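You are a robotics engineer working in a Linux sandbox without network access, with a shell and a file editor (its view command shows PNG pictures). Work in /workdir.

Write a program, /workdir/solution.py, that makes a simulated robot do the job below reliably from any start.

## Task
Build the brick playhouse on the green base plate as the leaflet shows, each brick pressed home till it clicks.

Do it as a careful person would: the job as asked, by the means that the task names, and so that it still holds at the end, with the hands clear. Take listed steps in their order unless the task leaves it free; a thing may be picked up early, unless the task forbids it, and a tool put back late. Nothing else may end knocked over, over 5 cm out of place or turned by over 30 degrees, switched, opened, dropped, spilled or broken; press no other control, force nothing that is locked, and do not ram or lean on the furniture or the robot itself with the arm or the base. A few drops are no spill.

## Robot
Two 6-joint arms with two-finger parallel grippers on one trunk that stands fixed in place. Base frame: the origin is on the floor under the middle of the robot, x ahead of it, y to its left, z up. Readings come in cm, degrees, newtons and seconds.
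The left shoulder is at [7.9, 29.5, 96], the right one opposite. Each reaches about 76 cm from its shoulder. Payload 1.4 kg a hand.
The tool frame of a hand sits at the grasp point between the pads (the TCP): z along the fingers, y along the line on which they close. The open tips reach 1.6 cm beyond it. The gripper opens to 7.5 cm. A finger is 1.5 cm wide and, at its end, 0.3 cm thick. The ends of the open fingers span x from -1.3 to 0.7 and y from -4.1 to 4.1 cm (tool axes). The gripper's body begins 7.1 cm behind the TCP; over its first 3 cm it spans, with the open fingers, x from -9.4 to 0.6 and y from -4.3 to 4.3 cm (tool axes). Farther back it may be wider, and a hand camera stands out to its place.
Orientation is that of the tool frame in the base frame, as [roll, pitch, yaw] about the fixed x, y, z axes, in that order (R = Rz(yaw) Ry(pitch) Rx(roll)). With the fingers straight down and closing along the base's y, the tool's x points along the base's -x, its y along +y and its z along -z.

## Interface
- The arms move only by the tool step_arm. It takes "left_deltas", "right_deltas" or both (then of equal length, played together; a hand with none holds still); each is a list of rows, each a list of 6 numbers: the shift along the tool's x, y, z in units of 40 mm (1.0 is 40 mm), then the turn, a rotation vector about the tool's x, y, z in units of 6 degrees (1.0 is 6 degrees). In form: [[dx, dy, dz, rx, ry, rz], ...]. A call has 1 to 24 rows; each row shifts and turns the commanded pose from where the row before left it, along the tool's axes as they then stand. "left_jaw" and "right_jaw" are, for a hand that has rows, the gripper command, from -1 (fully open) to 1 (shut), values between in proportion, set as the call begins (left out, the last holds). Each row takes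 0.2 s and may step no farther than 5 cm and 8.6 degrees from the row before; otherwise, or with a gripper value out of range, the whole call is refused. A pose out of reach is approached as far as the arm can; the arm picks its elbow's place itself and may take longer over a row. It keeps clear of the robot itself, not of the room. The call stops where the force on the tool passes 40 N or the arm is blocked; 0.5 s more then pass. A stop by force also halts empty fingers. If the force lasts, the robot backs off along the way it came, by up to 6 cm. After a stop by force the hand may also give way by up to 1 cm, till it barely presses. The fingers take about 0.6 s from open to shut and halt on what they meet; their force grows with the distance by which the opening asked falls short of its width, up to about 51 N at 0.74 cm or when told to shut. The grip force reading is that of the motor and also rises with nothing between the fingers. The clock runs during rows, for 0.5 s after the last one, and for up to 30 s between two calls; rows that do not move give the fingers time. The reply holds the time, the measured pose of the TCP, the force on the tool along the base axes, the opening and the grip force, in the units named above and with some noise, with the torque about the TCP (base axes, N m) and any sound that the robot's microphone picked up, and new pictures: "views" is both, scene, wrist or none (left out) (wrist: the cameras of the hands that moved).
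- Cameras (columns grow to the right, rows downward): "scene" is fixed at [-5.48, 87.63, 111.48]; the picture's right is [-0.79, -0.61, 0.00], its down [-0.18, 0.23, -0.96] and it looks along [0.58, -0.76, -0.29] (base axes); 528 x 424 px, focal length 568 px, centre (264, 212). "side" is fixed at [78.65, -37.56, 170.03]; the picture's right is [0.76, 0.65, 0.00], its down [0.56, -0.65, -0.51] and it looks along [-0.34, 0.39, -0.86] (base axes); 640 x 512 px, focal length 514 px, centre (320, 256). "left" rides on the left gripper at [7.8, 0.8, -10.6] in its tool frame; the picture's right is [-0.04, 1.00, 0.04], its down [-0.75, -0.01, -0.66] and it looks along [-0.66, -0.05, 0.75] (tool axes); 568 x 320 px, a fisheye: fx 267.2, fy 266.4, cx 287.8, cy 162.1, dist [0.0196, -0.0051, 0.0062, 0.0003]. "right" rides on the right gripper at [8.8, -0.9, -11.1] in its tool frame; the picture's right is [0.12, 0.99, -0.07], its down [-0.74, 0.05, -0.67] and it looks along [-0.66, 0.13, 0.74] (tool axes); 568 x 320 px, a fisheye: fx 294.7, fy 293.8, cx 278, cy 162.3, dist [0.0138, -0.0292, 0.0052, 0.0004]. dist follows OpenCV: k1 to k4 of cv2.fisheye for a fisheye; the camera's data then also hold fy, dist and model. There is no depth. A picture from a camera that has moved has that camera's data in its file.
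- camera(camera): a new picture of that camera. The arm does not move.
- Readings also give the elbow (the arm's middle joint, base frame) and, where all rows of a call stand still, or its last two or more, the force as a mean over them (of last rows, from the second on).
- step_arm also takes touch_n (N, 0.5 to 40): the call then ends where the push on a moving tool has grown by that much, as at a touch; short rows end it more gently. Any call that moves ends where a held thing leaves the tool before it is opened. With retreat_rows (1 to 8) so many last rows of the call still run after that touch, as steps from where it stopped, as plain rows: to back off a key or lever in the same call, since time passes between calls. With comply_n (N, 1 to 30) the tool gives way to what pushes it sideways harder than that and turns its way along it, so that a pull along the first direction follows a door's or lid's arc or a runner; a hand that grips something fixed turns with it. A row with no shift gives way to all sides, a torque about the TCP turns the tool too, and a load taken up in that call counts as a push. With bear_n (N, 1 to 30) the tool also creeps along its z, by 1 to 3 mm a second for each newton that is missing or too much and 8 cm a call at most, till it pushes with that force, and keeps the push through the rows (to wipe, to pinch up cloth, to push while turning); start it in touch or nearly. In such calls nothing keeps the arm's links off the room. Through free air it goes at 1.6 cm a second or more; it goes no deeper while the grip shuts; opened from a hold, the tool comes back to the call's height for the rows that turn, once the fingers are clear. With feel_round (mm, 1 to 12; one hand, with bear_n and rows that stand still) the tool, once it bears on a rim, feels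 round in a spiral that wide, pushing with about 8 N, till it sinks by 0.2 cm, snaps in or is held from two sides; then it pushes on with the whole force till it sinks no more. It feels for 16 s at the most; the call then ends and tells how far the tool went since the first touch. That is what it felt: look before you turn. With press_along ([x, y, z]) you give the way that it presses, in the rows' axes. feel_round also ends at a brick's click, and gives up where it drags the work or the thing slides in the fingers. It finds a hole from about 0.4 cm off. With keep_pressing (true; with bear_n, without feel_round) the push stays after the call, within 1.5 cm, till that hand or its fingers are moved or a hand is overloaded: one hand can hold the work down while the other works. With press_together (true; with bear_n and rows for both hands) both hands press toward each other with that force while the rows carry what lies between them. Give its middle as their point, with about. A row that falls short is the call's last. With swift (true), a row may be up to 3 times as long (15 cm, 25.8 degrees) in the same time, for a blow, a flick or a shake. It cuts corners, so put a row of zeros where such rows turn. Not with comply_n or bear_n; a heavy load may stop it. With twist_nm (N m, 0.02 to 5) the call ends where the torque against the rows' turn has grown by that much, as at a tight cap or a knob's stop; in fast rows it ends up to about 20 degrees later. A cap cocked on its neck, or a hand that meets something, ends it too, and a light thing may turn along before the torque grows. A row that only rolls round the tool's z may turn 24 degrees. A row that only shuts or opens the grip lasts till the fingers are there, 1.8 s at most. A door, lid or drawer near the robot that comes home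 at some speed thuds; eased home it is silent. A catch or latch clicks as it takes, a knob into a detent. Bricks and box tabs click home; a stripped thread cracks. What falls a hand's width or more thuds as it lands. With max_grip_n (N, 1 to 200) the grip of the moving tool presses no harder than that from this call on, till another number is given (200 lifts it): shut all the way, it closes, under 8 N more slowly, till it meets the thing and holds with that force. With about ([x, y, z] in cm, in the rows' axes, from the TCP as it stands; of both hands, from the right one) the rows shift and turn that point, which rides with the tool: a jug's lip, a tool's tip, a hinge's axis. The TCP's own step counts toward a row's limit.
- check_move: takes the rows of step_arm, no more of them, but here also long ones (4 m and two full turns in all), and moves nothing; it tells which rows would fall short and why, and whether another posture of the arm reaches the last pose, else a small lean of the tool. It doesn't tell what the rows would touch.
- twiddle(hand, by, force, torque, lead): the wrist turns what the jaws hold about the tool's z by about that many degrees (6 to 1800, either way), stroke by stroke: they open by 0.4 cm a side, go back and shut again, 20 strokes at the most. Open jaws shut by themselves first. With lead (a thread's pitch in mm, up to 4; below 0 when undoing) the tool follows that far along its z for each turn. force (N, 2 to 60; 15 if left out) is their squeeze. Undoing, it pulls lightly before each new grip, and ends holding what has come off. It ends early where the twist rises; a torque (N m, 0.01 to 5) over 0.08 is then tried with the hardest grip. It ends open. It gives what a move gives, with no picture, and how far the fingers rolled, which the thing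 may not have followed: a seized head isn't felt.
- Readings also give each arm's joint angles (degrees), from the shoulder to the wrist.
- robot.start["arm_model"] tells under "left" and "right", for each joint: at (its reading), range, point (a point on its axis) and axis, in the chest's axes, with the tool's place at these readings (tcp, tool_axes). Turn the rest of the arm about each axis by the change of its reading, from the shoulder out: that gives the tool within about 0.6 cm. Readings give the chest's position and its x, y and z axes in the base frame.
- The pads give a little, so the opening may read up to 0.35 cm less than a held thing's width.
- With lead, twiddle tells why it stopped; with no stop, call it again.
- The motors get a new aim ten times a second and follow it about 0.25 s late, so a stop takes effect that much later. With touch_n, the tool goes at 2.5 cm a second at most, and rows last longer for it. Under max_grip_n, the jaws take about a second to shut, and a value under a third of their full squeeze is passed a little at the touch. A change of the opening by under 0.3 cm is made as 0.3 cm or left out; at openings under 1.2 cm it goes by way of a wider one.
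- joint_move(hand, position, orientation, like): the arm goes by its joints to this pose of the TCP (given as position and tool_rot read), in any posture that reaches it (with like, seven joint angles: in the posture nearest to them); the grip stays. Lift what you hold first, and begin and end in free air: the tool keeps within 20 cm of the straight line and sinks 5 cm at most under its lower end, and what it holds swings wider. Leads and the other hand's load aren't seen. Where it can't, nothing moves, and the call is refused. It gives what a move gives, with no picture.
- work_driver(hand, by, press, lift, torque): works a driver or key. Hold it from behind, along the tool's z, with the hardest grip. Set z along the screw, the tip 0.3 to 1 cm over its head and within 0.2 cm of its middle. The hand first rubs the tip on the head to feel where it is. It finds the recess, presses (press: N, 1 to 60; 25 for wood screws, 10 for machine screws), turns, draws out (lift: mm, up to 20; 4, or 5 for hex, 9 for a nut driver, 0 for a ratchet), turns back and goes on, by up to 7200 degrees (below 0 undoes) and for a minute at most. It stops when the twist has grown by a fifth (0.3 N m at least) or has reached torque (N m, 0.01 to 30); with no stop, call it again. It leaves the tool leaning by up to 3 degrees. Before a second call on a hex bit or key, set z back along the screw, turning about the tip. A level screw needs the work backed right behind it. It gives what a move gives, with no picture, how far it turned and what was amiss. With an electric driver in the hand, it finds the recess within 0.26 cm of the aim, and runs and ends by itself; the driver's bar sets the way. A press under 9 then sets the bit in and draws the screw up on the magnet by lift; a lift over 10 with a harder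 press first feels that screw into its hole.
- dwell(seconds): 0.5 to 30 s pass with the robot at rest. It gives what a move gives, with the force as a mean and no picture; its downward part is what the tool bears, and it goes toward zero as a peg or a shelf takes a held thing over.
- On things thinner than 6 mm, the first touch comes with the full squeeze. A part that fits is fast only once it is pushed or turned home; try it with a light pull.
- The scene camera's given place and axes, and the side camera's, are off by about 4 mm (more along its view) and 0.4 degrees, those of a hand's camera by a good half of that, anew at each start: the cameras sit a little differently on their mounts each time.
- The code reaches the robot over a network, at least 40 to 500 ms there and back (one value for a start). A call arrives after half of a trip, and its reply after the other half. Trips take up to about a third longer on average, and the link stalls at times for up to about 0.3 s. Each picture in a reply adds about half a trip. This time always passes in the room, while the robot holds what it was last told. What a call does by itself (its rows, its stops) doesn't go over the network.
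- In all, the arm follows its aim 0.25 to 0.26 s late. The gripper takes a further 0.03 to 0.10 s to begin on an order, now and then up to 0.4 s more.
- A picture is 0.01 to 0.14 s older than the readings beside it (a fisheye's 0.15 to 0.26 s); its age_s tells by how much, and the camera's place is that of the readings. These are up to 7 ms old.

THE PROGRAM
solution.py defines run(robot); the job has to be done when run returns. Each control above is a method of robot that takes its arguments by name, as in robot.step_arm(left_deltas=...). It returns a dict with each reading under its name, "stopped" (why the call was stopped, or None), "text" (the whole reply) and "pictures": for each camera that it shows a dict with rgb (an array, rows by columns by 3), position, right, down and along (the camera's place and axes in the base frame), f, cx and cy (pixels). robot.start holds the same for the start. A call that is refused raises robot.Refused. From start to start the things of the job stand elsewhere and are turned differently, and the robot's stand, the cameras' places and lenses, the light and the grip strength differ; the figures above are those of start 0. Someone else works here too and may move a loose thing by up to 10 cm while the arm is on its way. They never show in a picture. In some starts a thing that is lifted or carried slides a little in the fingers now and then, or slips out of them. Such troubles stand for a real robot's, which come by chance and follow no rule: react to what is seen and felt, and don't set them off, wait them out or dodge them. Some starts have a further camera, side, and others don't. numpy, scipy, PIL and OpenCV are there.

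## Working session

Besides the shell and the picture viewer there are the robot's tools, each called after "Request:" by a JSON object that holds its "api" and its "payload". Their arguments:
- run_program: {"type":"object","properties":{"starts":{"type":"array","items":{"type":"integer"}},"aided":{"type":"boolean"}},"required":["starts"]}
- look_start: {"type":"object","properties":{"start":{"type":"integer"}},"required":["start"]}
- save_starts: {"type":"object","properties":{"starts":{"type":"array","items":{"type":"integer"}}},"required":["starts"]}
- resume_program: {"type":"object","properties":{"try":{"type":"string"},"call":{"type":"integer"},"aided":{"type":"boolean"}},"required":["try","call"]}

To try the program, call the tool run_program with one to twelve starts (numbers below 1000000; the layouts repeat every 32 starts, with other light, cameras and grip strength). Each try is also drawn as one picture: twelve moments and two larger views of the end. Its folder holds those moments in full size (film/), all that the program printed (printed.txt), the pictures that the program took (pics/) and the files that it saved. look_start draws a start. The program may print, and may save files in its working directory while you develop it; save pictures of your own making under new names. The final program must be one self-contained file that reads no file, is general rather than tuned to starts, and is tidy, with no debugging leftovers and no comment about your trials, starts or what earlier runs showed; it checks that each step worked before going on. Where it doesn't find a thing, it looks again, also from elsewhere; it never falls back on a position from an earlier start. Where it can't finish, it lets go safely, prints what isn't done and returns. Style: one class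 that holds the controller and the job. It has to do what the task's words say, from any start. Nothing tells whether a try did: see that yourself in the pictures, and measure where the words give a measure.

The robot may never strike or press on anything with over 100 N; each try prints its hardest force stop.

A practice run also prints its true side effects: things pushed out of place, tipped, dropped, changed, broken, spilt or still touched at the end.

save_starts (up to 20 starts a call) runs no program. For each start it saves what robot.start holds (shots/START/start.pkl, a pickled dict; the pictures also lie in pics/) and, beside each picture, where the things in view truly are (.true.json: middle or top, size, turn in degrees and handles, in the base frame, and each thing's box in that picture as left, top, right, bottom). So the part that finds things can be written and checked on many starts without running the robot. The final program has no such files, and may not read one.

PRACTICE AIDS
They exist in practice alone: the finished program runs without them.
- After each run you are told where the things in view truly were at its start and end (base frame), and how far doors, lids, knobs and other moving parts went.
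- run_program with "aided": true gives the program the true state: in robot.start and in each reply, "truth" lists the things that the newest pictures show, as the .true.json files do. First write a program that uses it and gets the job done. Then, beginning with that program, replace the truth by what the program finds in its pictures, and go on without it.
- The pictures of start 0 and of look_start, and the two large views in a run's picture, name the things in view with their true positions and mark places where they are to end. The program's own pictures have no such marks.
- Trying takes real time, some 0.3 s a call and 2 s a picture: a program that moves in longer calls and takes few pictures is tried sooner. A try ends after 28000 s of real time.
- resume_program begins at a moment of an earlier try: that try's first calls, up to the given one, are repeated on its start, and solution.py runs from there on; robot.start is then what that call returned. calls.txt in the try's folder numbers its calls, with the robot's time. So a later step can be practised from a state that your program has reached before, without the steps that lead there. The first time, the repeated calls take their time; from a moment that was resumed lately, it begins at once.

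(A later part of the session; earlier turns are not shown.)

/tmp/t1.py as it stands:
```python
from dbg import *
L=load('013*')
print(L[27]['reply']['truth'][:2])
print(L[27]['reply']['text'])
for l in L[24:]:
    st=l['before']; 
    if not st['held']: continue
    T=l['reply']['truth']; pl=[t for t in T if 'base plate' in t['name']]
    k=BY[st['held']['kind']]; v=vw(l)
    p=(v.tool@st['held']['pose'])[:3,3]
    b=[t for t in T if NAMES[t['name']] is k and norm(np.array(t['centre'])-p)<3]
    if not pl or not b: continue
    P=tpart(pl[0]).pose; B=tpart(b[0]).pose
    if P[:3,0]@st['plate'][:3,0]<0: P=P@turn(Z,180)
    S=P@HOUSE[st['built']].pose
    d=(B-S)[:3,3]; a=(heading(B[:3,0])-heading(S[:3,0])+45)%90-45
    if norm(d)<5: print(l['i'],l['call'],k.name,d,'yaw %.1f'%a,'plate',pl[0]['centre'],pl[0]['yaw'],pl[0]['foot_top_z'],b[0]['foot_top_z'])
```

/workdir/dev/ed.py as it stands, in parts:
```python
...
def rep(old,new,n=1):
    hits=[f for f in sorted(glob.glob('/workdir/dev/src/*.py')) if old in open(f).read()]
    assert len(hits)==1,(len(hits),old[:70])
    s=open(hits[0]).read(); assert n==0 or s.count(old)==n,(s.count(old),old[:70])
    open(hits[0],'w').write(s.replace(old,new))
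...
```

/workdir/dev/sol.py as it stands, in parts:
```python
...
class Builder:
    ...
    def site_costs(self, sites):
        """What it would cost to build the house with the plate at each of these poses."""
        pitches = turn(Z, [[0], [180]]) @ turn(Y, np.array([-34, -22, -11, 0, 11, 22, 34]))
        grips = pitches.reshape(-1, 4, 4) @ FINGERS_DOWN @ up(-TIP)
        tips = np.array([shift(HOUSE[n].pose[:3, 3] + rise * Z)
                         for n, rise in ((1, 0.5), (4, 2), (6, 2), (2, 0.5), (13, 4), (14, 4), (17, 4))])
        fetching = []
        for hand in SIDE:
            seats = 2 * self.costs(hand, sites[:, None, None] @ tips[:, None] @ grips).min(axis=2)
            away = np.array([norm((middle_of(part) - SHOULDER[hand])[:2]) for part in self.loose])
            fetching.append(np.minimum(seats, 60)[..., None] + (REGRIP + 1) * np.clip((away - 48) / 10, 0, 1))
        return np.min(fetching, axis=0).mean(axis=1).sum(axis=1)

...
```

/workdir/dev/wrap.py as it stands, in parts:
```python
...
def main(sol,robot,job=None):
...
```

```bash
cd /workdir; cat dev/src/n_hands.py dev/src/f_plan.py dev/src/g_grips.py dev/src/b_parts.py
```

```text
    # ------------------------------------------------------------ picking up and putting down

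    def see_again(self, part, hand):
        """The part as a new picture shows it."""
        view, point = self.picture(hand), middle_of(part)
        part.detail = 0
        self.scan(view)
        near = [other for other in self.loose if other.kind is part.kind and norm(middle_of(other) - point) < 2.5]
        if not near:
            self.miss(point)
            raise RuntimeError(f'the {part.kind.name} is not where it was')
        return min(near, key=lambda other: norm(middle_of(other) - point))

    def pick_up(self, part, onward):
        """Hovers over a part, looks, and takes it once the picture agrees with the plan."""
        grip = None
        for looks in range(5):
            grip, last = self.best_grip(part, onward, grip), grip
            if grip.cost > NEVER / 2:
                raise RuntimeError(f'there is no way to grip the {part.kind.name}')
            hand, gap = grip.hand, min(grip.width + np.clip(0.3 + grip.room, 0.7, 1.8), FULL_GAP)
            if last and last.hand == hand and alike(last.pose, grip.pose):
                break
            top = apply(part.pose, part.kind.hull.corners)[:, 2].max() - apply(grip.pose, FINGER_RIM)[:, 2].min()
            self.travel(hand, shift(way_out(grip.pose) * (top + 2 + (180 - lean(grip.pose)) / 15)) @ grip.pose, gap)
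            part = self.see_again(part, hand)
        else:
            raise RuntimeError(f'the pictures of the {part.kind.name} do not agree')
        above = shift(way_out(grip.pose) * (top + 0.6)) @ grip.pose
        self.follow(hand, [above], stride=1, gap=gap)
        self.settle(hand, above, 0.1, 0.4)
        self.lower(hand, part, grip.pose)
        self.play(hand, [], gap=0, pause=3)
        if abs(self.gap(hand) - grip.width + 0.13) > 0.45:
            self.let_go(hand, gap)
            raise RuntimeError(f'the fingers did not close on the {part.kind.name} as they should')
        self.loose = [other for other in self.loose if other is not part]
        self.held = Record(hand=hand, kind=part.kind, width=grip.width, doubt=0.15, score=0.8,
                           pose=between_pads(part.kind, inv(self.tool(hand)) @ part.pose))
        self.rise(hand, 3)
        self.check_grip(self.picture(hand))

    def leading(self, hand, goal):
        """The aim for a short move to a goal: it keeps the lead that the present aim has on the reading."""
        joints = joints_for(hand, np.array([self.aim[hand], reading_for(hand, goal, self.errors[hand]), self.reading(hand)]))
        return true_pose(hand, tool_pose(hand, joints[0] + joints[1] - joints[2]), self.errors[hand])

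    def lower(self, hand, part, goal):
        """Brings the open fingers down round a part; where height matters, they first feel for the ground."""
        corners = apply(part.pose, part.kind.body.corners)[:, 2]
        spare = apply(goal @ up(self.longer.get(hand, 0)), FINGER_RIM)[:, 2].min() - np.sort(corners)[:4].mean()
        if not askew(part) and (spare < 0.3 or spare < 0.9 and part.level and hand not in self.longer):
            self.push(hand, up(-spare - 0.3) @ goal, TIP * Z, -3.5 * Z, stride=0.8, pause=1)
            early = self.tool(hand)[2, 3] - goal[2, 3] + spare
            if abs(early) < 0.55:
                goal = up(early) @ goal
                if len(part.kind.studs):
                    self.longer[hand] = self.longer.get(hand, 0) + early
            self.follow(hand, [goal], stride=1)
        else:
            self.follow(hand, [self.leading(hand, goal)], stride=0.8)
        self.settle(hand, goal, 0.25, 0.08 if spare < 0.3 else 0.2)

    def rise(self, hand, height, **options):
        tool = self.tool(hand)
        goal = reading_for(hand, shift(height * way_out(tool)) @ tool, self.errors[hand])
        self.follow(hand, [true_pose(hand, raised(hand, goal, 0, 0), self.errors[hand])], stride=1.2, **options)

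    def let_go(self, hand, gap):
        self.play(hand, [], gap=gap, pause=2)
        self.held = None
        self.rise(hand, 4.5)

    def check_grip(self, view):
        """Sees how the held part now sits between the fingers."""
        held = self.held
        if self.gap(held.hand) < held.width - 0.9:
            raise RuntimeError(f'the {held.kind.name} has slipped out')
        found = fit_held(view, held, self.palette[held.hand], standing(view.pose @ view.plate, self.built))
        if found.score > 0.45:
            held.pose, held.doubt = found.pose, 0.08
        held.score = max(found.score, 0.75)

    def held_grip(self):
        return (inv(self.held.pose) @ up(self.longer.get(self.held.hand, 0)))[None]

    def best_stop(self, outlook):
        """The best place to put the held part down, and what it costs from here on."""
        poses = outlook.stops @ self.held_grip()
        costs = self.costs(self.held.hand, poses) + outlook.from_stop
        usable = costs < NEVER
        ground = Record(pose=up(-0.4) @ self.mat.pose, half=self.mat.half)
        costs[usable] += tightness(elbow_room(ground, self.house() + self.loose, poses[usable],
                                              np.full(usable.sum(), self.held.width + 1)))
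        return outlook.stops[costs.argmin()], costs.min()

    def put_down(self, pose):
        """Sets the held part on the mat, by touch, and lets go."""
        held, goal = self.held, pose @ inv(self.held.pose)
        self.travel(held.hand, up(3) @ goal)
        view = self.picture(held.hand)
        self.check_grip(view)
        self.scan(view)
        if part_clearance(self.loose + self.house(), apply(pose, held.kind.edges[:, 0])).min() < 0:
            raise RuntimeError(f'something lies where the {held.kind.name} was to be put')
        self.push(held.hand, up(-0.3) @ pose @ inv(held.pose), TIP * Z, -2.5 * Z, stride=0.7, pause=1)
        self.follow(held.hand, [up(0.1) @ self.tool(held.hand)])
        self.loose.append(Record(kind=held.kind, pose=self.carried()[0].pose, level=True, score=0.8, detail=0))
        self.let_go(held.hand, min(held.width + 1.6, FULL_GAP))

    def move_aside(self, part, site):
        """Puts a loose brick on a free place from which it can later be brought to the plate at its site."""
        place = next(place for place in HOUSE[::-1] if place.kind is part.kind)
        self.pick_up(part, self.outlook(place, site, part).by_stop)
        self.put_by(site)

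    def put_by(self, site):
        place = next(place for place in HOUSE[::-1] if place.kind is self.held.kind)
        self.put_down(self.best_stop(self.outlook(place, site))[0])


# ---------------------------------------------------------------- keeping clear

TRUNK = solid(grid((-20, 14), (-42, 42), (80, 100)))


def room_clearance(mat, points):
    """How far points are from the mat, the table, the leaflet and the robot's trunk."""
    height = points[..., 2] - mat.pose[2, 3]
    ground = np.minimum(height + MAT_THICKNESS, np.maximum(height, off_mat(mat, points)))
    return np.minimum(ground, np.minimum(off_leaflet(mat, points), outside(TRUNK, points)))


def part_clearance(parts, points, limit=3.0):
    """How far points are from the nearest of the parts, up to a limit."""
    flat = points.reshape(-1, 3)
    least = np.full(len(flat), limit)
    low = np.flatnonzero(flat[:, 2] < max([middle_of(p)[2] + p.kind.hull.radius + limit for p in parts], default=0))
    for part in parts:
        near = low[norm(flat[low] - middle_of(part)) < part.kind.hull.radius + limit]
        least[near] = np.minimum(least[near], outside(part.kind.hull, apply(inv(part.pose), flat[near])))
    return least.reshape(points.shape[:-1])


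def joint_path(hand, poses):
    """Poses along the way through the given ones, with each joint turning evenly between them."""
    joints = np.clip(joints_for(hand, np.array(poses)), JOINT_LOW - 3, JOINT_HIGH + 3)
    path = [joints[:1]]
    for a, b in zip(joints, joints[1:]):
        count = int((np.abs(b - a) / (4, 5, 5, 7, 7, 7)).max()) + 1
        path.append(np.linspace(a, b, count + 1)[1:] if norm(b - a) > 0.01 else joints[:0])
    return tool_pose(hand, np.vstack(path + [joints[-1:]]))


def raised(hand, pose, height, inwards):
    """The pose at no less than a height, drawn towards the shoulder till it is in reach."""
    back = unit((SHOULDER[hand] - pose[:3, 3]) * (1, 1, 0))
    poses = shift(np.outer(inwards + np.arange(0, 24.0), back) + max(height - pose[2, 3], 0) * Z) @ pose
    return poses[np.argmax(np.minimum(slack(hand, poses), 0))]


def routes(hand, start, goal):
    """Ways from start to goal: the direct one, and others that go up, across and down."""
    yield joint_path(hand, [start, goal])
    low, high = sorted((start[2, 3], goal[2, 3]))
    for height, inwards in itertools.product((low + 4, high, high + 3, high + 7, high + 12, high + 18), (0, 8)):
        yield joint_path(hand, [start, raised(hand, start, min(height, start[2, 3] + 5), 0),
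                                raised(hand, start, height, inwards), raised(hand, goal, height, inwards),
                                raised(hand, goal, min(height, goal[2, 3] + 5), 0), goal])


def rows_through(poses, stride):
    """The rows of step_arm that lead from the first pose through the others."""
    rows, pose = [], poses[0]
    for goal in poses[1:]:
        step = step_of(inv(pose) @ goal)
        count = int(max(norm(step[:3]) / stride, norm(step[3:]) / 8.3)) + 1
        stages = pose @ nudge(np.outer(np.arange(count + 1) / count, step))
        rows += (step_of(inv(stages[:-1]) @ stages[1:]) / (4, 4, 4, 6, 6, 6)).tolist()
        pose = goal
    return rows


# ---------------------------------------------------------------- grips

NEVER, DEAD_END, SLIDE, REGRIP = 1000.0, 100.0, 7.0, 3.0     # what plans cost, on the scale of hand_costs
FINGER_RIM = np.array([(x, 0, z) for z, *ends, _ in FINGER_CUTS[[0, 3]] for x in ends])
HAND_CORNERS = np.vstack([FINGER_RIM, grid((-10.3, 0.6), (-5.5, 5.5), [-5.3]), WRIST[-8:]])


def tool_axes(closing, pointing):
    pose = np.eye(4)
    pose[:3, :3] = np.transpose([np.cross(closing, pointing), closing, pointing])
    return pose


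def grips_of(kind):
    """The ways to hold a part: tool poses in its frame, the widths held, and what speaks against each."""
    found = []
    for closing in (X, Y, Z):
        on_studs = closing[2] == 1
        width = kind.size @ closing + on_studs * STUD_HEIGHT
        if width > 6 or on_studs and kind.size[2] == FLAT or kind.shape == 'slope' and closing[0]:
            continue
        middle = kind.studs[len(kind.studs) // 2] * (1, 1, 0.5) if on_studs else kind.body.middle
        for angle, flip in itertools.product(np.arange(0, 360, 11.25), (1, -1)):
            pointing = turn(closing, angle)[:3, :3] @ np.roll(closing, 1)
            pose = tool_axes(flip * closing, pointing) @ up(-TIP)
            deep = np.abs(pointing).argmax()
            down = np.eye(3)[deep] * np.sign(pointing[deep])
            aside = np.cross(down, closing)
            spare = 0.13 if on_studs else 0.17 if kind.size[deep] < 1 else 0.42 * kind.size[deep]
            depth = min(kind.size[deep] / 2 - spare - (apply(pose, FINGER_RIM[:2]) @ down).max(), 0.7)
            depth *= np.abs(pointing[deep]) > 0.72
            depth -= (middle - kind.body.middle) @ down
            end = np.abs(aside) @ kind.size / 2 - 0.9
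            variants = [(0, 0, 0)] + [(0, -0.35, 1.5)] * bool(0.4 < spare < 1)
            variants += [(side * end, 0, 1.5) for side in (1, -1) if end > 0.5]
            found += [(shift(middle + along * aside + (depth + deeper) * down) @ pose, width, cost + 2 * on_studs)
                      for along, deeper, cost in variants]
    poses, widths, costs = map(np.array, zip(*found))
    return Record(poses=poses, widths=widths, costs=costs)


GRIPS = {kind.name: grips_of(kind) for kind in KINDS}


def fit_to_press(kind, grips):
    """Which grips hold a part near its middle, from above, with the fingertips short of its underside."""
    rim = apply(grips, FINGER_RIM)
    return ((rim[..., 2].min(axis=-1) > -0.03) & (norm(rim[..., :2, :2].mean(axis=-2)) < 0.55 + 0.1 * kind.body.radius)
            & (grips[..., 2, 2] < -np.cos(np.radians(36))))


def hand_costs(hand, errors, mat, poses):
    """What speaks against each tool pose: a slant, a joint near its end, the leaflet close by."""
    slant = 180 - lean(poses)
    costs = np.full(slant.shape, NEVER)
    usable = (slant < 58) & (norm(poses[..., :3, 3] - 24 * poses[..., :3, 2] - SHOULDER[hand]) < 60)
    if usable.any():
        spare = slack(hand, reading_for(hand, poses[usable], errors, 1))
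        points = apply(poses[usable], HAND_CORNERS)
        room = np.minimum(off_leaflet(mat, points), outside(TRUNK, points)).min(axis=1)
        costs[usable] = ((slant[usable] / 28) ** 2 + np.maximum(1 - spare / 18, 0) ** 2 + np.exp(-room)
                         + NEVER * ((spare < 0) | (room < 0.3)))
    return np.minimum(costs, NEVER)


def ground_under(mat, part):
    """The mat, moved up or down so that the part, as it was seen, rests on it or on the table."""
    lowest = apply(part.pose, part.kind.hull.corners)[:, 2].min() - mat.pose[2, 3]
    on_table = off_mat(mat, middle_of(part)) > (-1 if askew(part) else 0.5)
    return Record(pose=up(min(lowest + on_table * MAT_THICKNESS, 1)) @ mat.pose, half=mat.half)


def askew(part):
    return np.abs(part.pose[2, :3]).max() < np.cos(np.radians(5))


def elbow_room(ground, parts, poses, widths):
    """How far the hand, a little open, keeps from the parts at each pose; below zero if it meets anything."""
    room = np.empty(len(poses))
    for width in set(widths):
        points = apply(poses[widths == width], hand_points(round(width + 0.6, 1)))
        above = room_clearance(ground, points)
        above = np.minimum(above[:, :16].min(axis=1) * 10 + 1, above[:, 16:].min(axis=1) * 3)
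        room[widths == width] = np.minimum(part_clearance(parts, points).min(axis=1), above)
    return room


def tightness(room):
    return np.where(room < 0, NEVER, 4 * np.exp(-np.abs(room) / 0.35))


def way_out(pose):
    """The way up that slides the fingers along what lies between them."""
    return unit(Z - pose[2, 1] * pose[:3, 1])


@functools.lru_cache
def plate_grips():
    """Tool poses, in the plate's frame, that pinch a line of four of its studs."""
    poses = []
    for closing, pitch, stud in itertools.product((X, Y, -X, -Y), range(-30, 31, 10), PLATE.studs):
        middle = stud - STUD_HEIGHT * Z + np.abs(closing) * PITCH / 2
        if round(abs(middle @ closing) / PITCH) in (0, 1 + abs(closing[0])):
            pose = tool_axes(closing, -Z) @ turn(Y, pitch) @ up(-TIP)
            lowest = apply(pose, FINGER_RIM)[:, 2].min()
            poses.append(shift(middle - lowest * Z) @ pose @ shift(pitch / 100, 0, 0) @ up(-abs(pitch) / 300))
    return np.array(poses)


# ---------------------------------------------------------------- shapes

def solid(points):
    """The convex body round some points."""
    hull = ConvexHull(points)
    corners = hull.points[hull.vertices]
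    middle = (corners.min(axis=0) + corners.max(axis=0)) / 2
    return Record(corners=corners, planes=np.unique(hull.equations.round(5), axis=0),
                  middle=middle, radius=norm(corners - middle).max())


def outside(body, points):
    """How far points are from a convex body, at the least; below zero they are in it."""
    flat = points.reshape(-1, 3).T
    return (body.planes[:, :3] @ flat + body.planes[:, 3:]).max(axis=0).reshape(points.shape[:-1])


def behind(body, points, eye, margin):
    """Which points a convex body, grown by a margin, hides from the eye."""
    normals, offsets = body.planes[:, :3], body.planes[:, 3:] - margin
    start, end = normals @ points.T + offsets, normals @ eye[:, None] + offsets
    crossing = start / (start - end + 1e-12)
    enters = np.where(start > end, crossing, 0).max(axis=0)
    leaves = np.where(start > end, 1, crossing).min(axis=0)
    return enters < leaves


def edge_samples(corners, spacing):
    """Rows of (point, direction, normal, normal) along the edges of a convex body."""
    hull, rows = ConvexHull(corners), []
    for face, neighbours in enumerate(hull.neighbors):
        for corner, other in enumerate(neighbours):
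            first, second = hull.equations[[face, other], :3]
            if face < other and first @ second < 0.9999:
                a, b = corners[np.delete(hull.simplices[face], corner)]
                count = max(2, round(norm(b - a) / spacing))
                rows += [(a + (b - a) * n / count, unit(b - a), first, second) for n in range(1, count)]
    return np.array(rows)


def ring(radius, height, count):
    angles = np.arange(count) * 2 * np.pi / count
    return np.stack([radius * np.cos(angles), radius * np.sin(angles), np.full(count, height)], axis=1)


# Cuts across a finger, in the tool frame: z, least x, greatest x, thickness.
FINGER_CUTS = np.array([(1.6, -0.55, 0.6, 0.2), (-0.6, -2.65, 0.6, 0.55), (-2.6, -4.55, 0.6, 1.4),
                        (-3.4, -5.3, 0.6, 1.95), (-5.3, -10.3, 0.6, 3.2), (-7.1, -10.3, 0.6, 3.2)])
PALM = grid((-9.6, 0.8), (-5.2, 5.2), (-7.0, -10.5))
WRIST = np.vstack([grid((-8.4, -0.4), (-4, 4), (-14, -19, -24, -28)),
                   grid((6.0, 11.0), (-3, 3), (-9.5, -14))])


def finger_shapes(gap):
    """The corners of the convex pieces that make up both fingers."""
    cuts = [grid((low, high), (gap / 2, gap / 2 + thick), [z]) for z, low, high, thick in FINGER_CUTS]
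    return [np.vstack(pair) * (1, side, 1) for pair in zip(cuts, cuts[1:]) for side in (1, -1)]


@functools.lru_cache
def hand_points(gap, coarse=1):
    """Points all over the hand, closest together at the fingertips."""
    points = []
    for z in (1.6, 1.2, 0.7, 0.1, -0.6, -1.5, -2.6, -3.8, -5.3)[::coarse]:
        low, high, thick = (np.interp(-z, -FINGER_CUTS[:, 0], FINGER_CUTS[:, n]) for n in (1, 2, 3))
        across = np.linspace(low, high, 2 + int((high - low) / (0.85 - 0.15 * z) / coarse))
        points.append(grid(across, (gap / 2, gap / 2 + thick, -gap / 2, -gap / 2 - thick), [z]))
    return np.vstack(points + [grid(np.linspace(-9.6, 0.8, 5), (-5.2, -2, 2, 5.2), [-7.0]), PALM, WRIST])


# ---------------------------------------------------------------- the bricks and the leaflet's house

PITCH, BRICK, FLAT = 1.6, 1.92, 0.64
STUD_HEIGHT, STUD_RADIUS, LEAD_IN = 0.42, 0.46, 0.33
MAT_THICKNESS, LEAFLET_LEAN = 0.9, 30


def make_kind(name, colour, columns, rows, height, shape='box'):
    """A sort of part. Its origin is the middle of its underside; a slope falls towards -x."""
    size = np.array([columns * PITCH, rows * PITCH, height])
    half_x, half_y = size[:2] / 2 - 0.01
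    corners = grid((-half_x, half_x), (-half_y, half_y), (0, height))
    studs = grid((np.arange(columns) - (columns - 1) / 2) * PITCH,
                 (np.arange(rows) - (rows - 1) / 2) * PITCH, [height + STUD_HEIGHT])
    symmetry = 4 if columns == rows else 2
    downs = [-Z, Z] + ([] if height == FLAT else [Y] if symmetry == 4 else [Y, X])
    if shape == 'tile':
        studs = studs[:0]
    elif shape == 'round':
        corners = np.vstack([ring(half_x, 0, 32), ring(half_x, height, 32)])
    elif shape == 'slope':
        profile = (-half_x, 0), (half_x, 0), (half_x, height), (0, height), (-half_x, FLAT)
        corners = np.array([(x, y, z) for x, z in profile for y in (-half_y, half_y)])
        studs, symmetry, downs = studs[studs[:, 0] > 0], 1, [-Z, Y, -Y, X, unit(Z - X)]
    stud_shapes = studs[:, None] + np.vstack([ring(STUD_RADIUS, z, 8) for z in (0, -STUD_HEIGHT)])
    body = solid(corners)
    stud_tops = (studs[:, None] + grid((-0.4, 0.4), (-0.4, 0.4), [0])).reshape(-1, 3)
    return Record(name=name, colour=colour, shape=shape, size=size, symmetry=symmetry, downs=downs,
                  studs=studs, stud_shapes=stud_shapes, body=body, hull=solid(np.vstack([corners, stud_tops])),
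                  edges=edge_samples(corners, 0.2 + 0.03 * body.radius))


def resting(kind, down):
    """The pose of a part that lies on z = 0, its middle over the origin, on the side that faces down."""
    axis = np.cross(down, -Z)
    pose = turn(unit(axis) if axis.any() else X, np.degrees(np.arccos(-down[2]))) @ shift(-kind.body.middle)
    return up(-apply(pose, kind.hull.corners)[:, 2].min()) @ pose


def middle_of(part):
    return apply(part.pose, part.kind.body.middle[None])[0]


PLATE = make_kind('green base plate', 'green', 10, 8, FLAT)
YELLOW_2X3 = make_kind('yellow 2x3 brick', 'yellow', 2, 3, BRICK)
YELLOW_1X2 = make_kind('yellow 1x2 brick', 'yellow', 2, 1, BRICK)
YELLOW_1X6 = make_kind('yellow 1x6 brick', 'yellow', 6, 1, BRICK)
BLUE_1X2 = make_kind('blue 1x2 brick', 'blue', 2, 1, BRICK)
TILE = make_kind('grey tile', 'grey', 2, 2, FLAT, 'tile')
ROUND = make_kind('red round brick', 'red', 2, 2, BRICK, 'round')
WINDOW = make_kind('white window', 'grey', 2, 1, 2 * BRICK, 'window')
CEILING = make_kind('white 3x6 plate', 'grey', 6, 3, FLAT)
SLOPE = make_kind('orange slope', 'orange', 2, 3, BRICK, 'slope')
CHIMNEY = make_kind('dark grey 2x2 brick', 'grey', 2, 2, BRICK)
KINDS = [YELLOW_2X3, YELLOW_1X2, YELLOW_1X6, BLUE_1X2, TILE, ROUND, WINDOW, CEILING, SLOPE, CHIMNEY]


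def seat(step, kind, column, row, level, yaw=0):
    """A part's place on the plate, by its first column and row and its height in flat plates."""
    corner = np.array([column, row]) * PITCH - PLATE.size[:2] / 2
    return Record(step=step, kind=kind,
                  pose=shift(*(corner + kind.size[:2] / 2), FLAT * (1 + level)) @ turn(Z, yaw))


HOUSE = [
    seat(2, YELLOW_1X2, 3, 6, 0), seat(2, YELLOW_2X3, 1, 4, 0), seat(2, YELLOW_2X3, 5, 4, 0),
    seat(3, TILE, 3, 1, 0), seat(3, BLUE_1X2, 1, 1, 0), seat(3, BLUE_1X2, 5, 1, 0),
    seat(4, ROUND, 8, 1, 0), seat(4, YELLOW_1X6, 1, 6, 3),
    seat(5, YELLOW_1X6, 1, 6, 6), seat(5, WINDOW, 1, 4, 3), seat(5, WINDOW, 5, 4, 3),
    seat(6, CEILING, 1, 4, 9),
    seat(7, YELLOW_2X3, 3, 4, 10), seat(7, SLOPE, 1, 4, 10), seat(7, SLOPE, 5, 4, 10, 180),
    seat(8, SLOPE, 2, 4, 13), seat(8, SLOPE, 4, 4, 13, 180),
    seat(9, CHIMNEY, 3, 5, 16),
]
```

```bash
cd /workdir/dev; cat ed.py; cat mk.sh; cat t1.py; cat ../lg; cat dbg.py
```

```text
import sys,glob
def rep(old,new,n=1):
    hits=[f for f in sorted(glob.glob('/workdir/dev/src/*.py')) if old in open(f).read()]
    assert len(hits)==1,(len(hits),old[:70])
    s=open(hits[0]).read(); assert n==0 or s.count(old)==n,(s.count(old),old[:70])
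    open(hits[0],'w').write(s.replace(old,new))
def fun(text):
    """replaces the function or method that text defines"""
    import re
    text=text.strip('\n')+'\n'; m=re.match(r'( *)def (\w+)\(',text); ind,name=m.groups()
    pat=re.compile(r'^%sdef %s\(.*?\n(?:(?:%s +.*|)\n)*'%(ind,name,ind),re.M)
    hits=[f for f in sorted(glob.glob('/workdir/dev/src/*.py')) if pat.search(open(f).read())]
    assert len(hits)==1,(name,hits)
    s=open(hits[0]).read(); m=pat.search(s); old=m.group(0); tail=old[len(old.rstrip('\n'))+1:]
    open(hits[0],'w').write(s[:m.start()]+text+tail+s[m.end():])
def show(*names):
    import re
    s=''.join(open(f).read() for f in sorted(glob.glob('/workdir/dev/src/*.py')))
    for name in names:
        m=re.search(r'^( *)def %s\(.*?\n(?:(?:\1 +.*|)\n)*'%name,s,re.M); print(m.group(0).rstrip()+'\n')
if __name__=='__main__': show(*sys.argv[1:])
#!/bin/bash
# joins the pieces; with an argument also installs the dev wrapper as solution.py
cd /workdir/dev && cat src/[a-y]_*.py > sol.py && python -m py_compile sol.py
from dbg import *
for r in ('012_start6','012_start19','012_start26','020_start5','020_start14'):
    n=r.split('start')[1]; st=pickle.load(open(f'/workdir/runs/{r}/state.pkl','rb'))
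    b=Builder(Record(start=pickle.load(open(f'/workdir/shots/{n}/start.pkl','rb')))); b.plate,b.mat,b.loose=st['plate'],st['mat'],fat(st['loose']); b.errors={h:e[:13] for h,e in st['errors'].items()}
    t=time.time(); p=b.choose_site(); w,bl=b.slides_to(p[None]); pin=b.best_pinch(w[0])
    print(r,b.mat.pose[:2,3],b.plate[:2,3],'%d'%heading(b.plate[:3,0]),p[:2,3],'%d'%heading(p[:3,0]),b.site_costs(np.array([b.plate,p])),bl.sum(),pin.hand,pin.cost,180-lean(pin.grip),'%.1fs'%(time.time()-t))
#!/bin/sh
# lg run [grep -v pattern]
grep -v -E "${2:-held sc}" /workdir/runs/$1*/log.txt -h | cut -c1-260 | tr -s ' ' | sed 's/\([^0-9]\)0\./\1./g; s/stopped in row//; s/; the commanded pose is now the measured one/;=M/'
import sys,pickle,glob,json,time; sys.path.insert(0,'/workdir/dev')
from sol import *
import sol
np.set_printoptions(precision=2, suppress=True, linewidth=190)
NAMES={'green base plate':PLATE,'yellow two-by-three brick':YELLOW_2X3,'yellow one-by-two brick':YELLOW_1X2,'grey two-by-two building tile':TILE,'blue one-by-two brick':BLUE_1X2,'yellow one-by-six brick':YELLOW_1X6,'red round brick':ROUND,'white one-by-two window frame':WINDOW,'white three-by-six building plate':CEILING,'orange two-by-three sloped brick':SLOPE}
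def rd(r,h):
    T=shift(r[h+'_position']); T[:3,:3]=Rotation.from_euler('xyz',r[h+'_tool_rot'],degrees=True).as_matrix(); return T
def cam(c):
    T=shift(c['position']); T[:3,:3]=np.array([c['right'],c['down'],c['along']]).T; return T
def tpart(t):
    k=NAMES[t['name']]
    return Record(kind=k,pose=shift(*t['centre'][:2],t['foot_top_z'][0])@turn(Z,t['yaw']+(90 if k is YELLOW_2X3 else 0)),t=t)
def draw(view,parts,z=3,blockers=(),crop=None,label=True,mask=True):
    im=cv2.resize(view.lens['rgb'][...,::-1],None,fx=z,fy=z,interpolation=cv2.INTER_CUBIC)
    if mask:
        m=cv2.resize(view.open.view(np.uint8),None,fx=z,fy=z,interpolation=cv2.INTER_NEAREST)
        cv2.drawContours(im,cv2.findContours(m,cv2.RETR_LIST,cv2.CHAIN_APPROX_SIMPLE)[0],-1,(255,128,0),1)
    for p in parts:
        P,_,o,S=visible_features(view,p,[q for q in (*parts,*blockers) if q is not p])
        for u in project(view,np.vstack([P,S])): cv2.circle(im,tuple(np.rint(((u+.5)*z-.5)*8).astype(int)),6 if z>1.6 else 2,(255,0,255),-1,cv2.LINE_AA,3)
        if label and len(P):
            u=project(view,P); cv2.putText(im,p.kind.name.split()[1][:4]+(' %d'%(100*p.score) if hasattr(p,'score') else ''),(int(u[:,0].min()*z),int(u[:,1].max()*z+11)),0,.4,(0,255,0),1)
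    if crop is not None:
        x,y,w,h=[int(c*z) for c in crop]; im=cv2.copyMakeBorder(im,h,h,w,w,0); im=im[y+h:y+2*h,x+w:x+2*w]
        if im.shape[:2]!=(h,w): im=np.zeros((h,w,3),'u1')
    return np.ascontiguousarray(im)
def sheet(ims,cols,name='a'):
    ims=list(ims)
    while len(ims)%cols: ims.append(ims[0]*0)
    cv2.imwrite(f'/workdir/v/{name}.png',np.vstack([np.hstack(ims[i:i+cols]) for i in range(0,len(ims),cols)]))
def tag(im,s): return cv2.putText(im,str(s),(3,14),0,.45,(255,255,0),1)
def load(run,name='views'):
    L=[]
    with open(glob.glob(f'/workdir/runs/{run}')[0]+f'/{name}.pkl','rb') as f:
        while True:
            try: L.append(pickle.load(f))
            except EOFError: return L
def vw(l,st=None):
    st=st or l['before']; h=l['hand']; r=l['reply']; c=r['pictures'][h]; e=l.get('errors',st['errors'])[h]; m=st['mount'][h]
    T=true_pose(h,cam(c)@inv(m),e); v=make_view(c,T,m@nudge(e[7:13]),r[h+'_finger_gap']); v.hand=h; v.tool=T; v.i=l['i']; return v
BY={k.name:k for k in KINDS+[PLATE]}
def fat(P): return [Record(**dict(p,kind=BY[p['kind']])) for p in P]
def around(v,p,parts,z=3,w=90,**k):
    u=project(v,p); return draw(v,parts,z,crop=(u[0]-w/2,u[1]-w/2,w,w),**k)
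```

```bash
cd /workdir/dev; cat > go.sh <<'E'
#!/bin/bash
# freezes the present source for a run
cd /workdir/dev && sh mk.sh && mkdir -p frozen && cp sol.py wrap.py dbg.py frozen/ && sed -i "s#sys.path.insert(0,'/workdir/dev')#pass#" frozen/dbg.py && rm -f STOP && cat > /workdir/solution.py <<'F'
import sys; sys.path.insert(0,'/workdir/dev/frozen')
import sol, wrap
def run(robot):
    wrap.main(sol, robot)
F
E
python - <<'E'
from ed import *
rep("""                for part in self.loose]
        return ways, (np.array(room) < 0.5 + 0.9 * shares ** 2)[..., 1:].any(axis=2).T""","""                for part in self.loose]
        return ways, (np.reshape(room, (-1, len(sites), 9)) < 0.5 + 0.9 * shares ** 2)[..., 1:].any(axis=2).T""")
E
sh go.sh; cat tsite.py; ls ../runs | tail -20
```

```text
from dbg import *
def world(n):
    st=pickle.load(open(f'/workdir/shots/{n}/start.pkl','rb'))
    b=Builder(Record(start=st)); T={}
    for f in glob.glob(f'/workdir/shots/{n}/pics/*.true.json'):
        j=json.load(open(f)); j=j if isinstance(j,list) else j['things']
        for t in j: T[(t['name'],tuple(t.get('centre') or t.get('middle') or t.get('top')))]=t
    return b,list(T.values())
if __name__=='__main__':
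  for n in range(32):
    b,T=world(n)
    if n==0: print([t for t in T if t['name'] not in NAMES][:3])
    P=[tpart(t) for t in T if t['name'] in NAMES]; pl=[p for p in P if p.kind is PLATE]
    if not pl: print(n,'no plate'); continue
    b.plate=pl[0].pose; b.loose=[p for p in P if p.kind is not PLATE]
    b.mat=Record(pose=shift(b.plate[:3,3]),half=np.array([16,42]))
    out=[]
    for d in (0,4,8,12,16,20):
        S=shift(-d,0,0)@b.plate@turn(Z,np.arange(0,360,15)); c=b.site_costs(S); out.append('%4.0f/%2.0f@%3d'%(min(c[0],c[12]),c.min(),heading(S[c.argmin(),:3,0])%360))
    print('%2d'%n,b.plate[:2,3].round(0),'%4d'%heading(b.plate[:3,0]),*out)
006_start12
006_start14
006_start5
007_start5
008_start5
009_start5
010_start5
011_start5
012_start19
012_start26
012_start6
013_start5
014_start5
015_start5
016_start5
017_start5
019_start5
020_start12
020_start14
020_start5
```

Request:
{"api": "run_program", "payload": {"starts": [5,12,14], "aided": true}}

```text
start 5: the program ran to its end; ended at 908 s after 406 calls; force stops 0; side effects: playhouse is still touched; picture: runs/021_start5/film.png
truly, at the start (base frame, cm): green base plate middle [42.1, 5.0, 74.7], turned -90.0 degrees; yellow two-by-three brick middle [45.8, 40.3, 75.4], turned -121.0 degrees; yellow two-by-three brick middle [30.4, -4.9, 75.4], turned 169.0 degrees; yellow one-by-two brick middle [40.2, 42.9, 75.4], turned -54.0 degrees; grey two-by-two building tile middle [50.1, -22.4, 74.5], turned -177.0 degrees; blue one-by-two brick middle [30.0, 38.8, 75.4], turned 171.0 degrees; blue one-by-two brick middle [32.2, 8.4, 75.4], turned 154.0 degrees; yellow one-by-six brick middle [30.1, -36.1, 75.4], turned 7.0 degrees; red round brick middle [26.6, -25.5, 75.4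], turned 116.0 degrees; yellow one-by-six brick middle [31.0, -13.8, 75.4], turned 82.0 degrees; white one-by-two window frame middle [30.9, 31.3, 76.3], turned 91.0 degrees; white one-by-two window frame middle [45.4, -10.0, 76.3], turned 35.0 degrees; white three-by-six building plate middle [35.0, 22.5, 74.7], turned 82.0 degrees; yellow two-by-three brick middle [38.6, -47.4, 74.5], turned 88.0 degrees; orange two-by-three sloped brick middle [26.8, -11.5, 75.4], turned 171.0 degrees; orange two-by-three sloped brick middle [44.5, -36.1, 75.4], turned -54.0 degrees
truly, at the end (base frame, cm): green base plate middle [42.6, 4.3, 74.7], turned -88.0 degrees; yellow two-by-three brick middle [40.4, -0.6, 76.0], turned -178.0 degrees; yellow two-by-three brick middle [40.3, 2.6, 82.4], turned -178.0 degrees; yellow one-by-two brick middle [38.7, 2.6, 76.0], turned 92.0 degrees; grey two-by-two building tile middle [45.9, 2.8, 75.2], turned 92.0 degrees; blue one-by-two brick middle [46.6, 6.0, 76.0], turned 92.0 degrees; blue one-by-two brick middle [46.8, -0.4, 76.0], turned 92.0 degrees; yellow one-by-six brick middle [38.7, 2.6, 77.9], turned 92.0 degrees; red round brick middle [45.7, 10.8, 76.0], turned -88.0 degrees; yellow one-by-six brick middle [38.7, 2.6, 79.9], turned 92.0 degrees; white one-by-two window frame middle [41.8, 5.9, 78.9], turned 92.0 degrees; white one-by-two window frame middle [42.0, -0.5, 78.9], turned 92.0 degrees; white three-by-six building plate middle [40.3, 2.6, 81.1], turned 92.0 degrees; yellow two-by-three brick middle [40.2, 5.8, 76.0], turned -178.0 degrees; orange two-by-three sloped brick middle [26.8, -11.5, 75.4], turned 171.0 degrees; orange two-by-three sloped brick middle [44.5, -36.1, 75.4], turned -54.0 degrees
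built 13

start 12: the program ran to its end; ended at 1010 s after 476 calls; force stops 0; side effects: none; picture: runs/021_start12/film.png
truly, at the start (base frame, cm): green base plate middle [37.8, 2.5, 75.1], turned 172.0 degrees; yellow two-by-three brick middle [48.7, 17.7, 75.7], turned -120.0 degrees; yellow two-by-three brick middle [29.8, 33.8, 75.7], turned -128.0 degrees; yellow one-by-two brick middle [46.3, 46.3, 75.7], turned -44.0 degrees; grey two-by-two building tile middle [44.0, -20.0, 74.9], turned -107.0 degrees; blue one-by-two brick middle [31.6, 44.2, 75.7], turned 173.0 degrees; blue one-by-two brick middle [46.5, 24.3, 75.7], turned -92.0 degrees; yellow one-by-six brick middle [36.3, -37.1, 75.7], turned -115.0 degrees; red round brick middle [54.0, -27.2, 75.7], turned -114.0 degrees; yellow one-by-six brick middle [36.9, -14.5, 75.7], turned 69.0 degrees; white one-by-two window frame middle [47.1, 35.9, 76.7], turned 84.0 degrees; white one-by-two window frame middle [31.3, 18.2, 76.7], turned -131.0 degrees; white three-by-six building plate middle [39.5, 18.6, 75.1], turned 92.0 degrees; yellow two-by-three brick middle [45.1, 42.3, 75.7], turned -173.0 degrees; orange two-by-three sloped brick middle [40.4, 33.6, 75.7], turned 79.0 degrees; orange two-by-three sloped brick middle [30.2, -28.6, 75.3], turned -80.0 degrees
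truly, at the end (base frame, cm): green base plate middle [38.3, 2.1, 75.1], turned 171.0 degrees; yellow two-by-three brick middle [37.1, 4.7, 82.8], turned 81.0 degrees; yellow two-by-three brick middle [40.3, 4.3, 76.4], turned -99.0 degrees; yellow one-by-two brick middle [37.3, 6.3, 76.4], turned 172.0 degrees; grey two-by-two building tile middle [36.3, -0.8, 75.5], turned -9.0 degrees; blue one-by-two brick middle [33.0, -1.1, 76.4], turned 171.0 degrees; blue one-by-two brick middle [39.3, -2.1, 76.4], turned 171.0 degrees; yellow one-by-six brick middle [37.3, 6.3, 78.3], turned 171.0 degrees; red round brick middle [44.2, -2.0, 76.4], turned 172.0 degrees; yellow one-by-six brick middle [37.3, 6.3, 80.2], turned -9.0 degrees; white one-by-two window frame middle [33.7, 3.6, 79.2], turned -9.0 degrees; white one-by-two window frame middle [40.0, 2.7, 79.2], turned 171.0 degrees; white three-by-six building plate middle [37.1, 4.7, 81.5], turned -9.0 degrees; yellow two-by-three brick middle [33.9, 5.2, 76.4], turned 81.0 degrees; orange two-by-three sloped brick middle [40.3, 4.2, 82.8], turned -9.0 degrees; orange two-by-three sloped brick middle [33.9, 5.2, 82.8], turned 171.0 degrees
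built 18

start 14: the program ran to its end; ended at 360 s after 151 calls; force stops 0; side effects: none; picture: runs/021_start14/film.png
truly, at the start (base frame, cm): green base plate middle [41.0, 1.6, 75.1], turned 168.0 degrees; yellow two-by-three brick middle [42.9, 42.6, 75.7], turned 112.0 degrees; yellow two-by-three brick middle [40.7, -16.0, 75.7], turned -138.0 degrees; yellow one-by-two brick middle [33.4, 48.1, 74.8], turned -144.0 degrees; grey two-by-two building tile middle [44.1, -42.2, 74.5], turned -125.0 degrees; blue one-by-two brick middle [37.8, 49.6, 74.8], turned -89.0 degrees; blue one-by-two brick middle [54.5, 14.8, 75.7], turned -126.0 degrees; yellow one-by-six brick middle [51.9, -23.9, 75.7], turned -94.0 degrees; red round brick middle [32.2, -29.9, 75.7], turned 95.0 degrees; yellow one-by-six brick middle [35.1, -16.7, 75.7], turned -123.0 degrees; white one-by-two window frame middle [25.9, 35.9, 76.7], turned 67.0 degrees; white one-by-two window frame middle [28.7, 17.3, 76.7], turned 76.0 degrees; white three-by-six building plate middle [37.6, 20.1, 75.1], turned 133.0 degrees; yellow two-by-three brick middle [46.4, -28.8, 75.7], turned -65.0 degrees; orange two-by-three sloped brick middle [35.0, 32.3, 75.7], turned 136.0 degrees; orange two-by-three sloped brick middle [46.8, 21.6, 75.7], turned 172.0 degrees
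truly, at the end (base frame, cm): green base plate middle [40.7, 1.4, 75.1], turned 168.0 degrees; yellow two-by-three brick middle [36.5, 4.7, 76.4], turned 78.0 degrees; yellow two-by-three brick middle [40.7, -16.0, 75.7], turned -138.0 degrees; yellow one-by-two brick middle [39.9, 5.6, 76.4], turned -12.0 degrees; grey two-by-two building tile middle [38.4, -1.4, 75.5], turned -12.0 degrees; blue one-by-two brick middle [37.8, 49.6, 74.8], turned -89.0 degrees; blue one-by-two brick middle [35.1, -1.5, 76.4], turned -12.0 degrees; yellow one-by-six brick middle [51.9, -23.9, 75.7], turned -94.0 degrees; red round brick middle [32.2, -29.9, 75.7], turned 95.0 degrees; yellow one-by-six brick middle [35.1, -16.7, 75.7], turned -123.0 degrees; white one-by-two window frame middle [25.9, 35.9, 76.7], turned 67.0 degrees; white one-by-two window frame middle [28.7, 17.3, 76.7], turned 76.0 degrees; white three-by-six building plate middle [37.6, 20.1, 75.1], turned 133.0 degrees; yellow two-by-three brick middle [42.7, 3.4, 76.4], turned -102.0 degrees; orange two-by-three sloped brick middle [35.0, 32.3, 75.7], turned 136.0 degrees; orange two-by-three sloped brick middle [46.8, 21.6, 75.7], turned 172.0 degrees
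built 5
```

View /workdir/runs/021_start12/film.png

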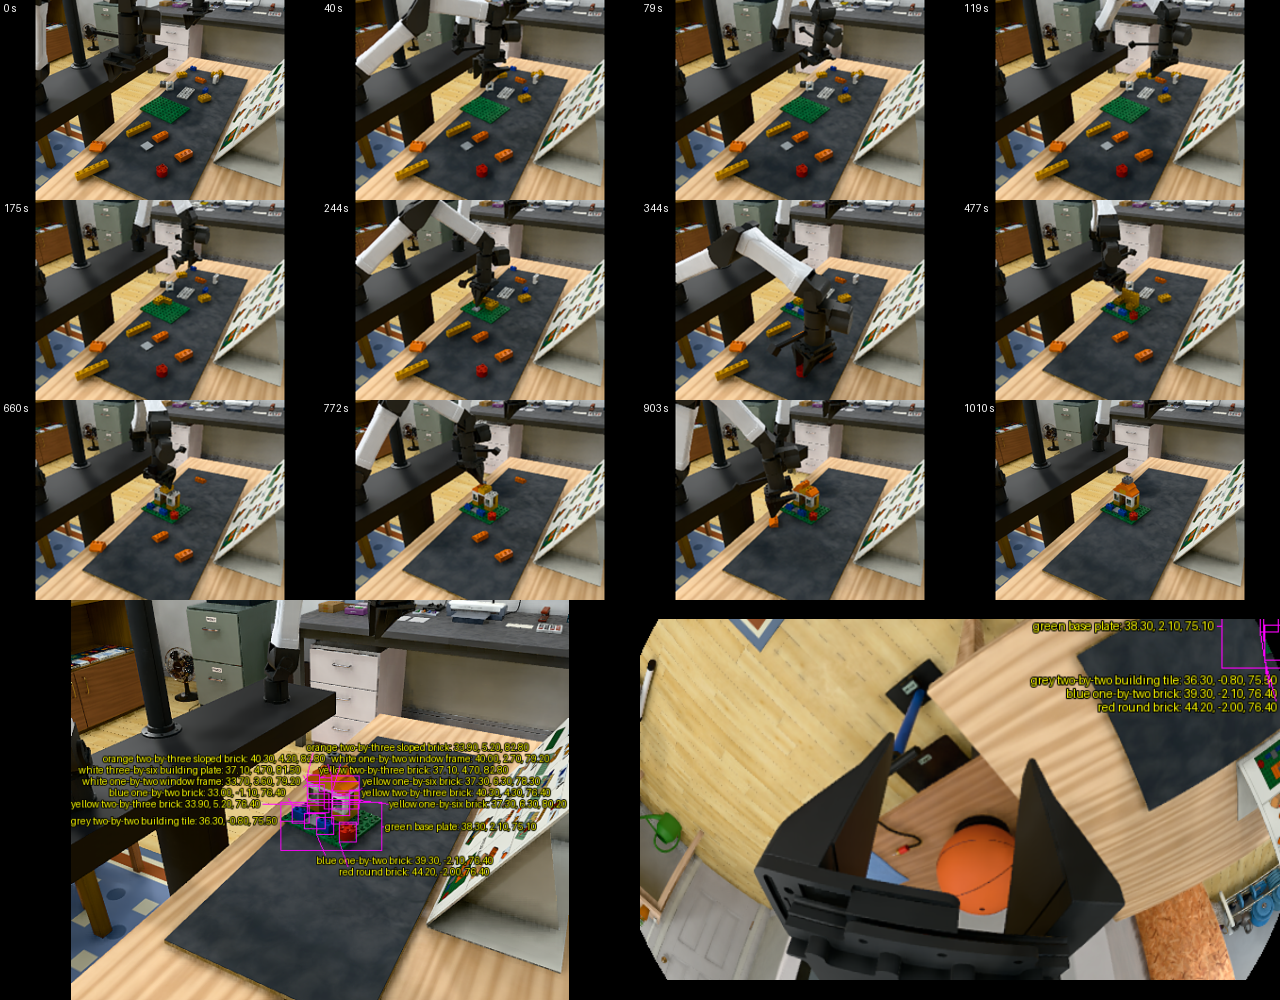

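```bash
cd /workdir; ./lg 021_start12 "held sc|seat \[|grip|heard" | cut -c1-150
```

```text
[37|16] survey {} [.76 .76 .77 .77] mat [16.67 42.3 ]
[37|16] === 0 step 1 t 89.5 cpu 12 min 1.3
[37|16] site [37.66 2.82] -8 -> [37.66 2.82] -8 [3.48 4.28 3.48] 0
[37|16] === 0 yellow 1x2 brick t 89.5 cpu 12 min 1.3
[37|16] pick yellow 1x2 brick [46.13 45.39 75.63] lean 0 sc .87
[53|20] engaged ['click'] slant 0
[57|21] HOME ['click'] 1
[57|21] === 1 yellow 2x3 brick t 135.7 cpu 14 min 2.4
[57|21] pick yellow 2x3 brick [45.22 41.31 75.21] lean 0 sc .92
[72|25] engaged ['click'] slant 0
[76|26] HOME ['click'] 1
[76|26] === 2 yellow 2x3 brick t 170.7 cpu 15 min 3.3
[76|26] pick yellow 2x3 brick [29.81 32.65 75.77] lean 0 sc .90
[89|30] engaged ['click'] slant 0
[93|31] HOME ['click'] 1
[93|31] === 3 grey tile t 202.1 cpu 17 min 4.3
[93|31] pick grey tile [ 44.07 -19.4 74.78] lean 0 sc .76
[108|35] engaged [] slant 0
[118|37] HOME ['click'] 7
[118|37] === 4 blue 1x2 brick t 251.2 cpu 20 min 5.8
[118|37] pick blue 1x2 brick [31.48 43.13 75.3 ] lean 0 sc .85
[133|41] engaged ['click'] slant 0
[137|42] HOME ['click'] 1
[137|42] === 5 blue 1x2 brick t 289.4 cpu 22 min 6.7
[137|42] pick blue 1x2 brick [46.28 25.07 75.38] lean 0 sc .77
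[152|46] engaged ['click'] slant 0
[156|47] HOME ['click'] 1
[156|47] === 6 red round brick t 325.2 cpu 24 min 7.6
[156|47] pick red round brick [ 53.9 -27.64 75.48] lean 0 sc .86
[171|51] engaged ['click'] slant 0
[175|52] HOME ['click'] 1
[175|52] === 7 yellow 1x6 brick t 365.7 cpu 25 min 8.5
[175|52] pick yellow 1x6 brick [ 36.48 -14.15 75.36] lean 0 sc .90
[177|53] pick yellow 1x6 brick [ 36.02 -37.84 75.01] lean 0 sc .83
[191|57] engaged ['click'] slant 0
[195|58] HOME ['click'] 1
[195|58] === 8 yellow 1x6 brick t 405.1 cpu 28 min 9.4
[195|58] pick yellow 1x6 brick [ 36.48 -15.75 76.14] lean 179 sc .78
[213|65] engaged ['click'] slant 0
[217|66] HOME ['click'] 1
[217|66] === 9 white window t 452.1 cpu 31 min 10.6
[217|66] pick white window [46.97 34.91 76.56] lean 0 sc .94
[236|75] engaged ['click'] slant 0
[240|76] HOME ['click'] 1
[240|76] === 10 white window t 510.4 cpu 35 min 12.4
[240|76] pick white window [30.84 18.58 76.8 ] lean 0 sc .93
[254|80] engaged ['click'] slant 0
[263|82] HOME ['click', 'pop', 'click'] 6
[263|82] === 11 white 3x6 plate t 552.6 cpu 36 min 13.4
[263|82] pick white 3x6 plate [39.56 18.08 74.78] lean 0 sc .97
[285|88] engaged [] slant 0
[301|91] HOME ['click'] 13
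[301|91] === 12 yellow 2x3 brick t 624.5 cpu 38 min 15.1
[301|91] pick yellow 2x3 brick [48.52 17.4 75.12] lean 0 sc .93
[317|96] engaged ['click'] slant 0
[321|97] HOME ['click'] 1
[321|97] === 13 orange slope t 667.1 cpu 40 min 16.1
[321|97] pick orange slope [ 29.93 -29.35 74.81] lean 13 sc .82
[350|112] engaged [] slant 9
[360|114] HOME ['click'] 7
[360|114] === 14 orange slope t 775.4 cpu 42 min 19.4
[360|114] pick orange slope [40.2 33.78 75.62] lean 0 sc .89
[377|119] engaged [] slant 1
step 7: the base plate is not where it was; trying again
[389|123] HOME ['click'] 0
[389|123] === 15 orange slope t 830.7 cpu 44 min 20.6
[389|123] pick orange slope [ 45.23 -13.9 75.42] lean 0 sc .84
[404|128] engaged [] slant 2
[413|130] HOME ['click'] 6
[413|130] === 16 orange slope t 879.8 cpu 45 min 21.8
[413|130] pick orange slope [ 56.28 -18.13 75.47] lean 0 sc .82
[421|132] put down [ 32.9 -10.79 74.82] lean 0
[427|133] pick orange slope [ 32.67 -11.48 75.59] lean 1 sc .80
[447|139] engaged [] slant 1
[457|141] HOME ['click'] 7
[457|141] === 17 dark grey 2x2 brick t 970.4 cpu 48 min 23.4
[457|141] pick dark grey 2x2 brick [25.67 21.22 74.31] lean 1 sc .80
[471|145] engaged ['click'] slant 11
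[475|146] HOME ['click'] 1
[476|146] END built 18 t 1009.4 cpu 50
```

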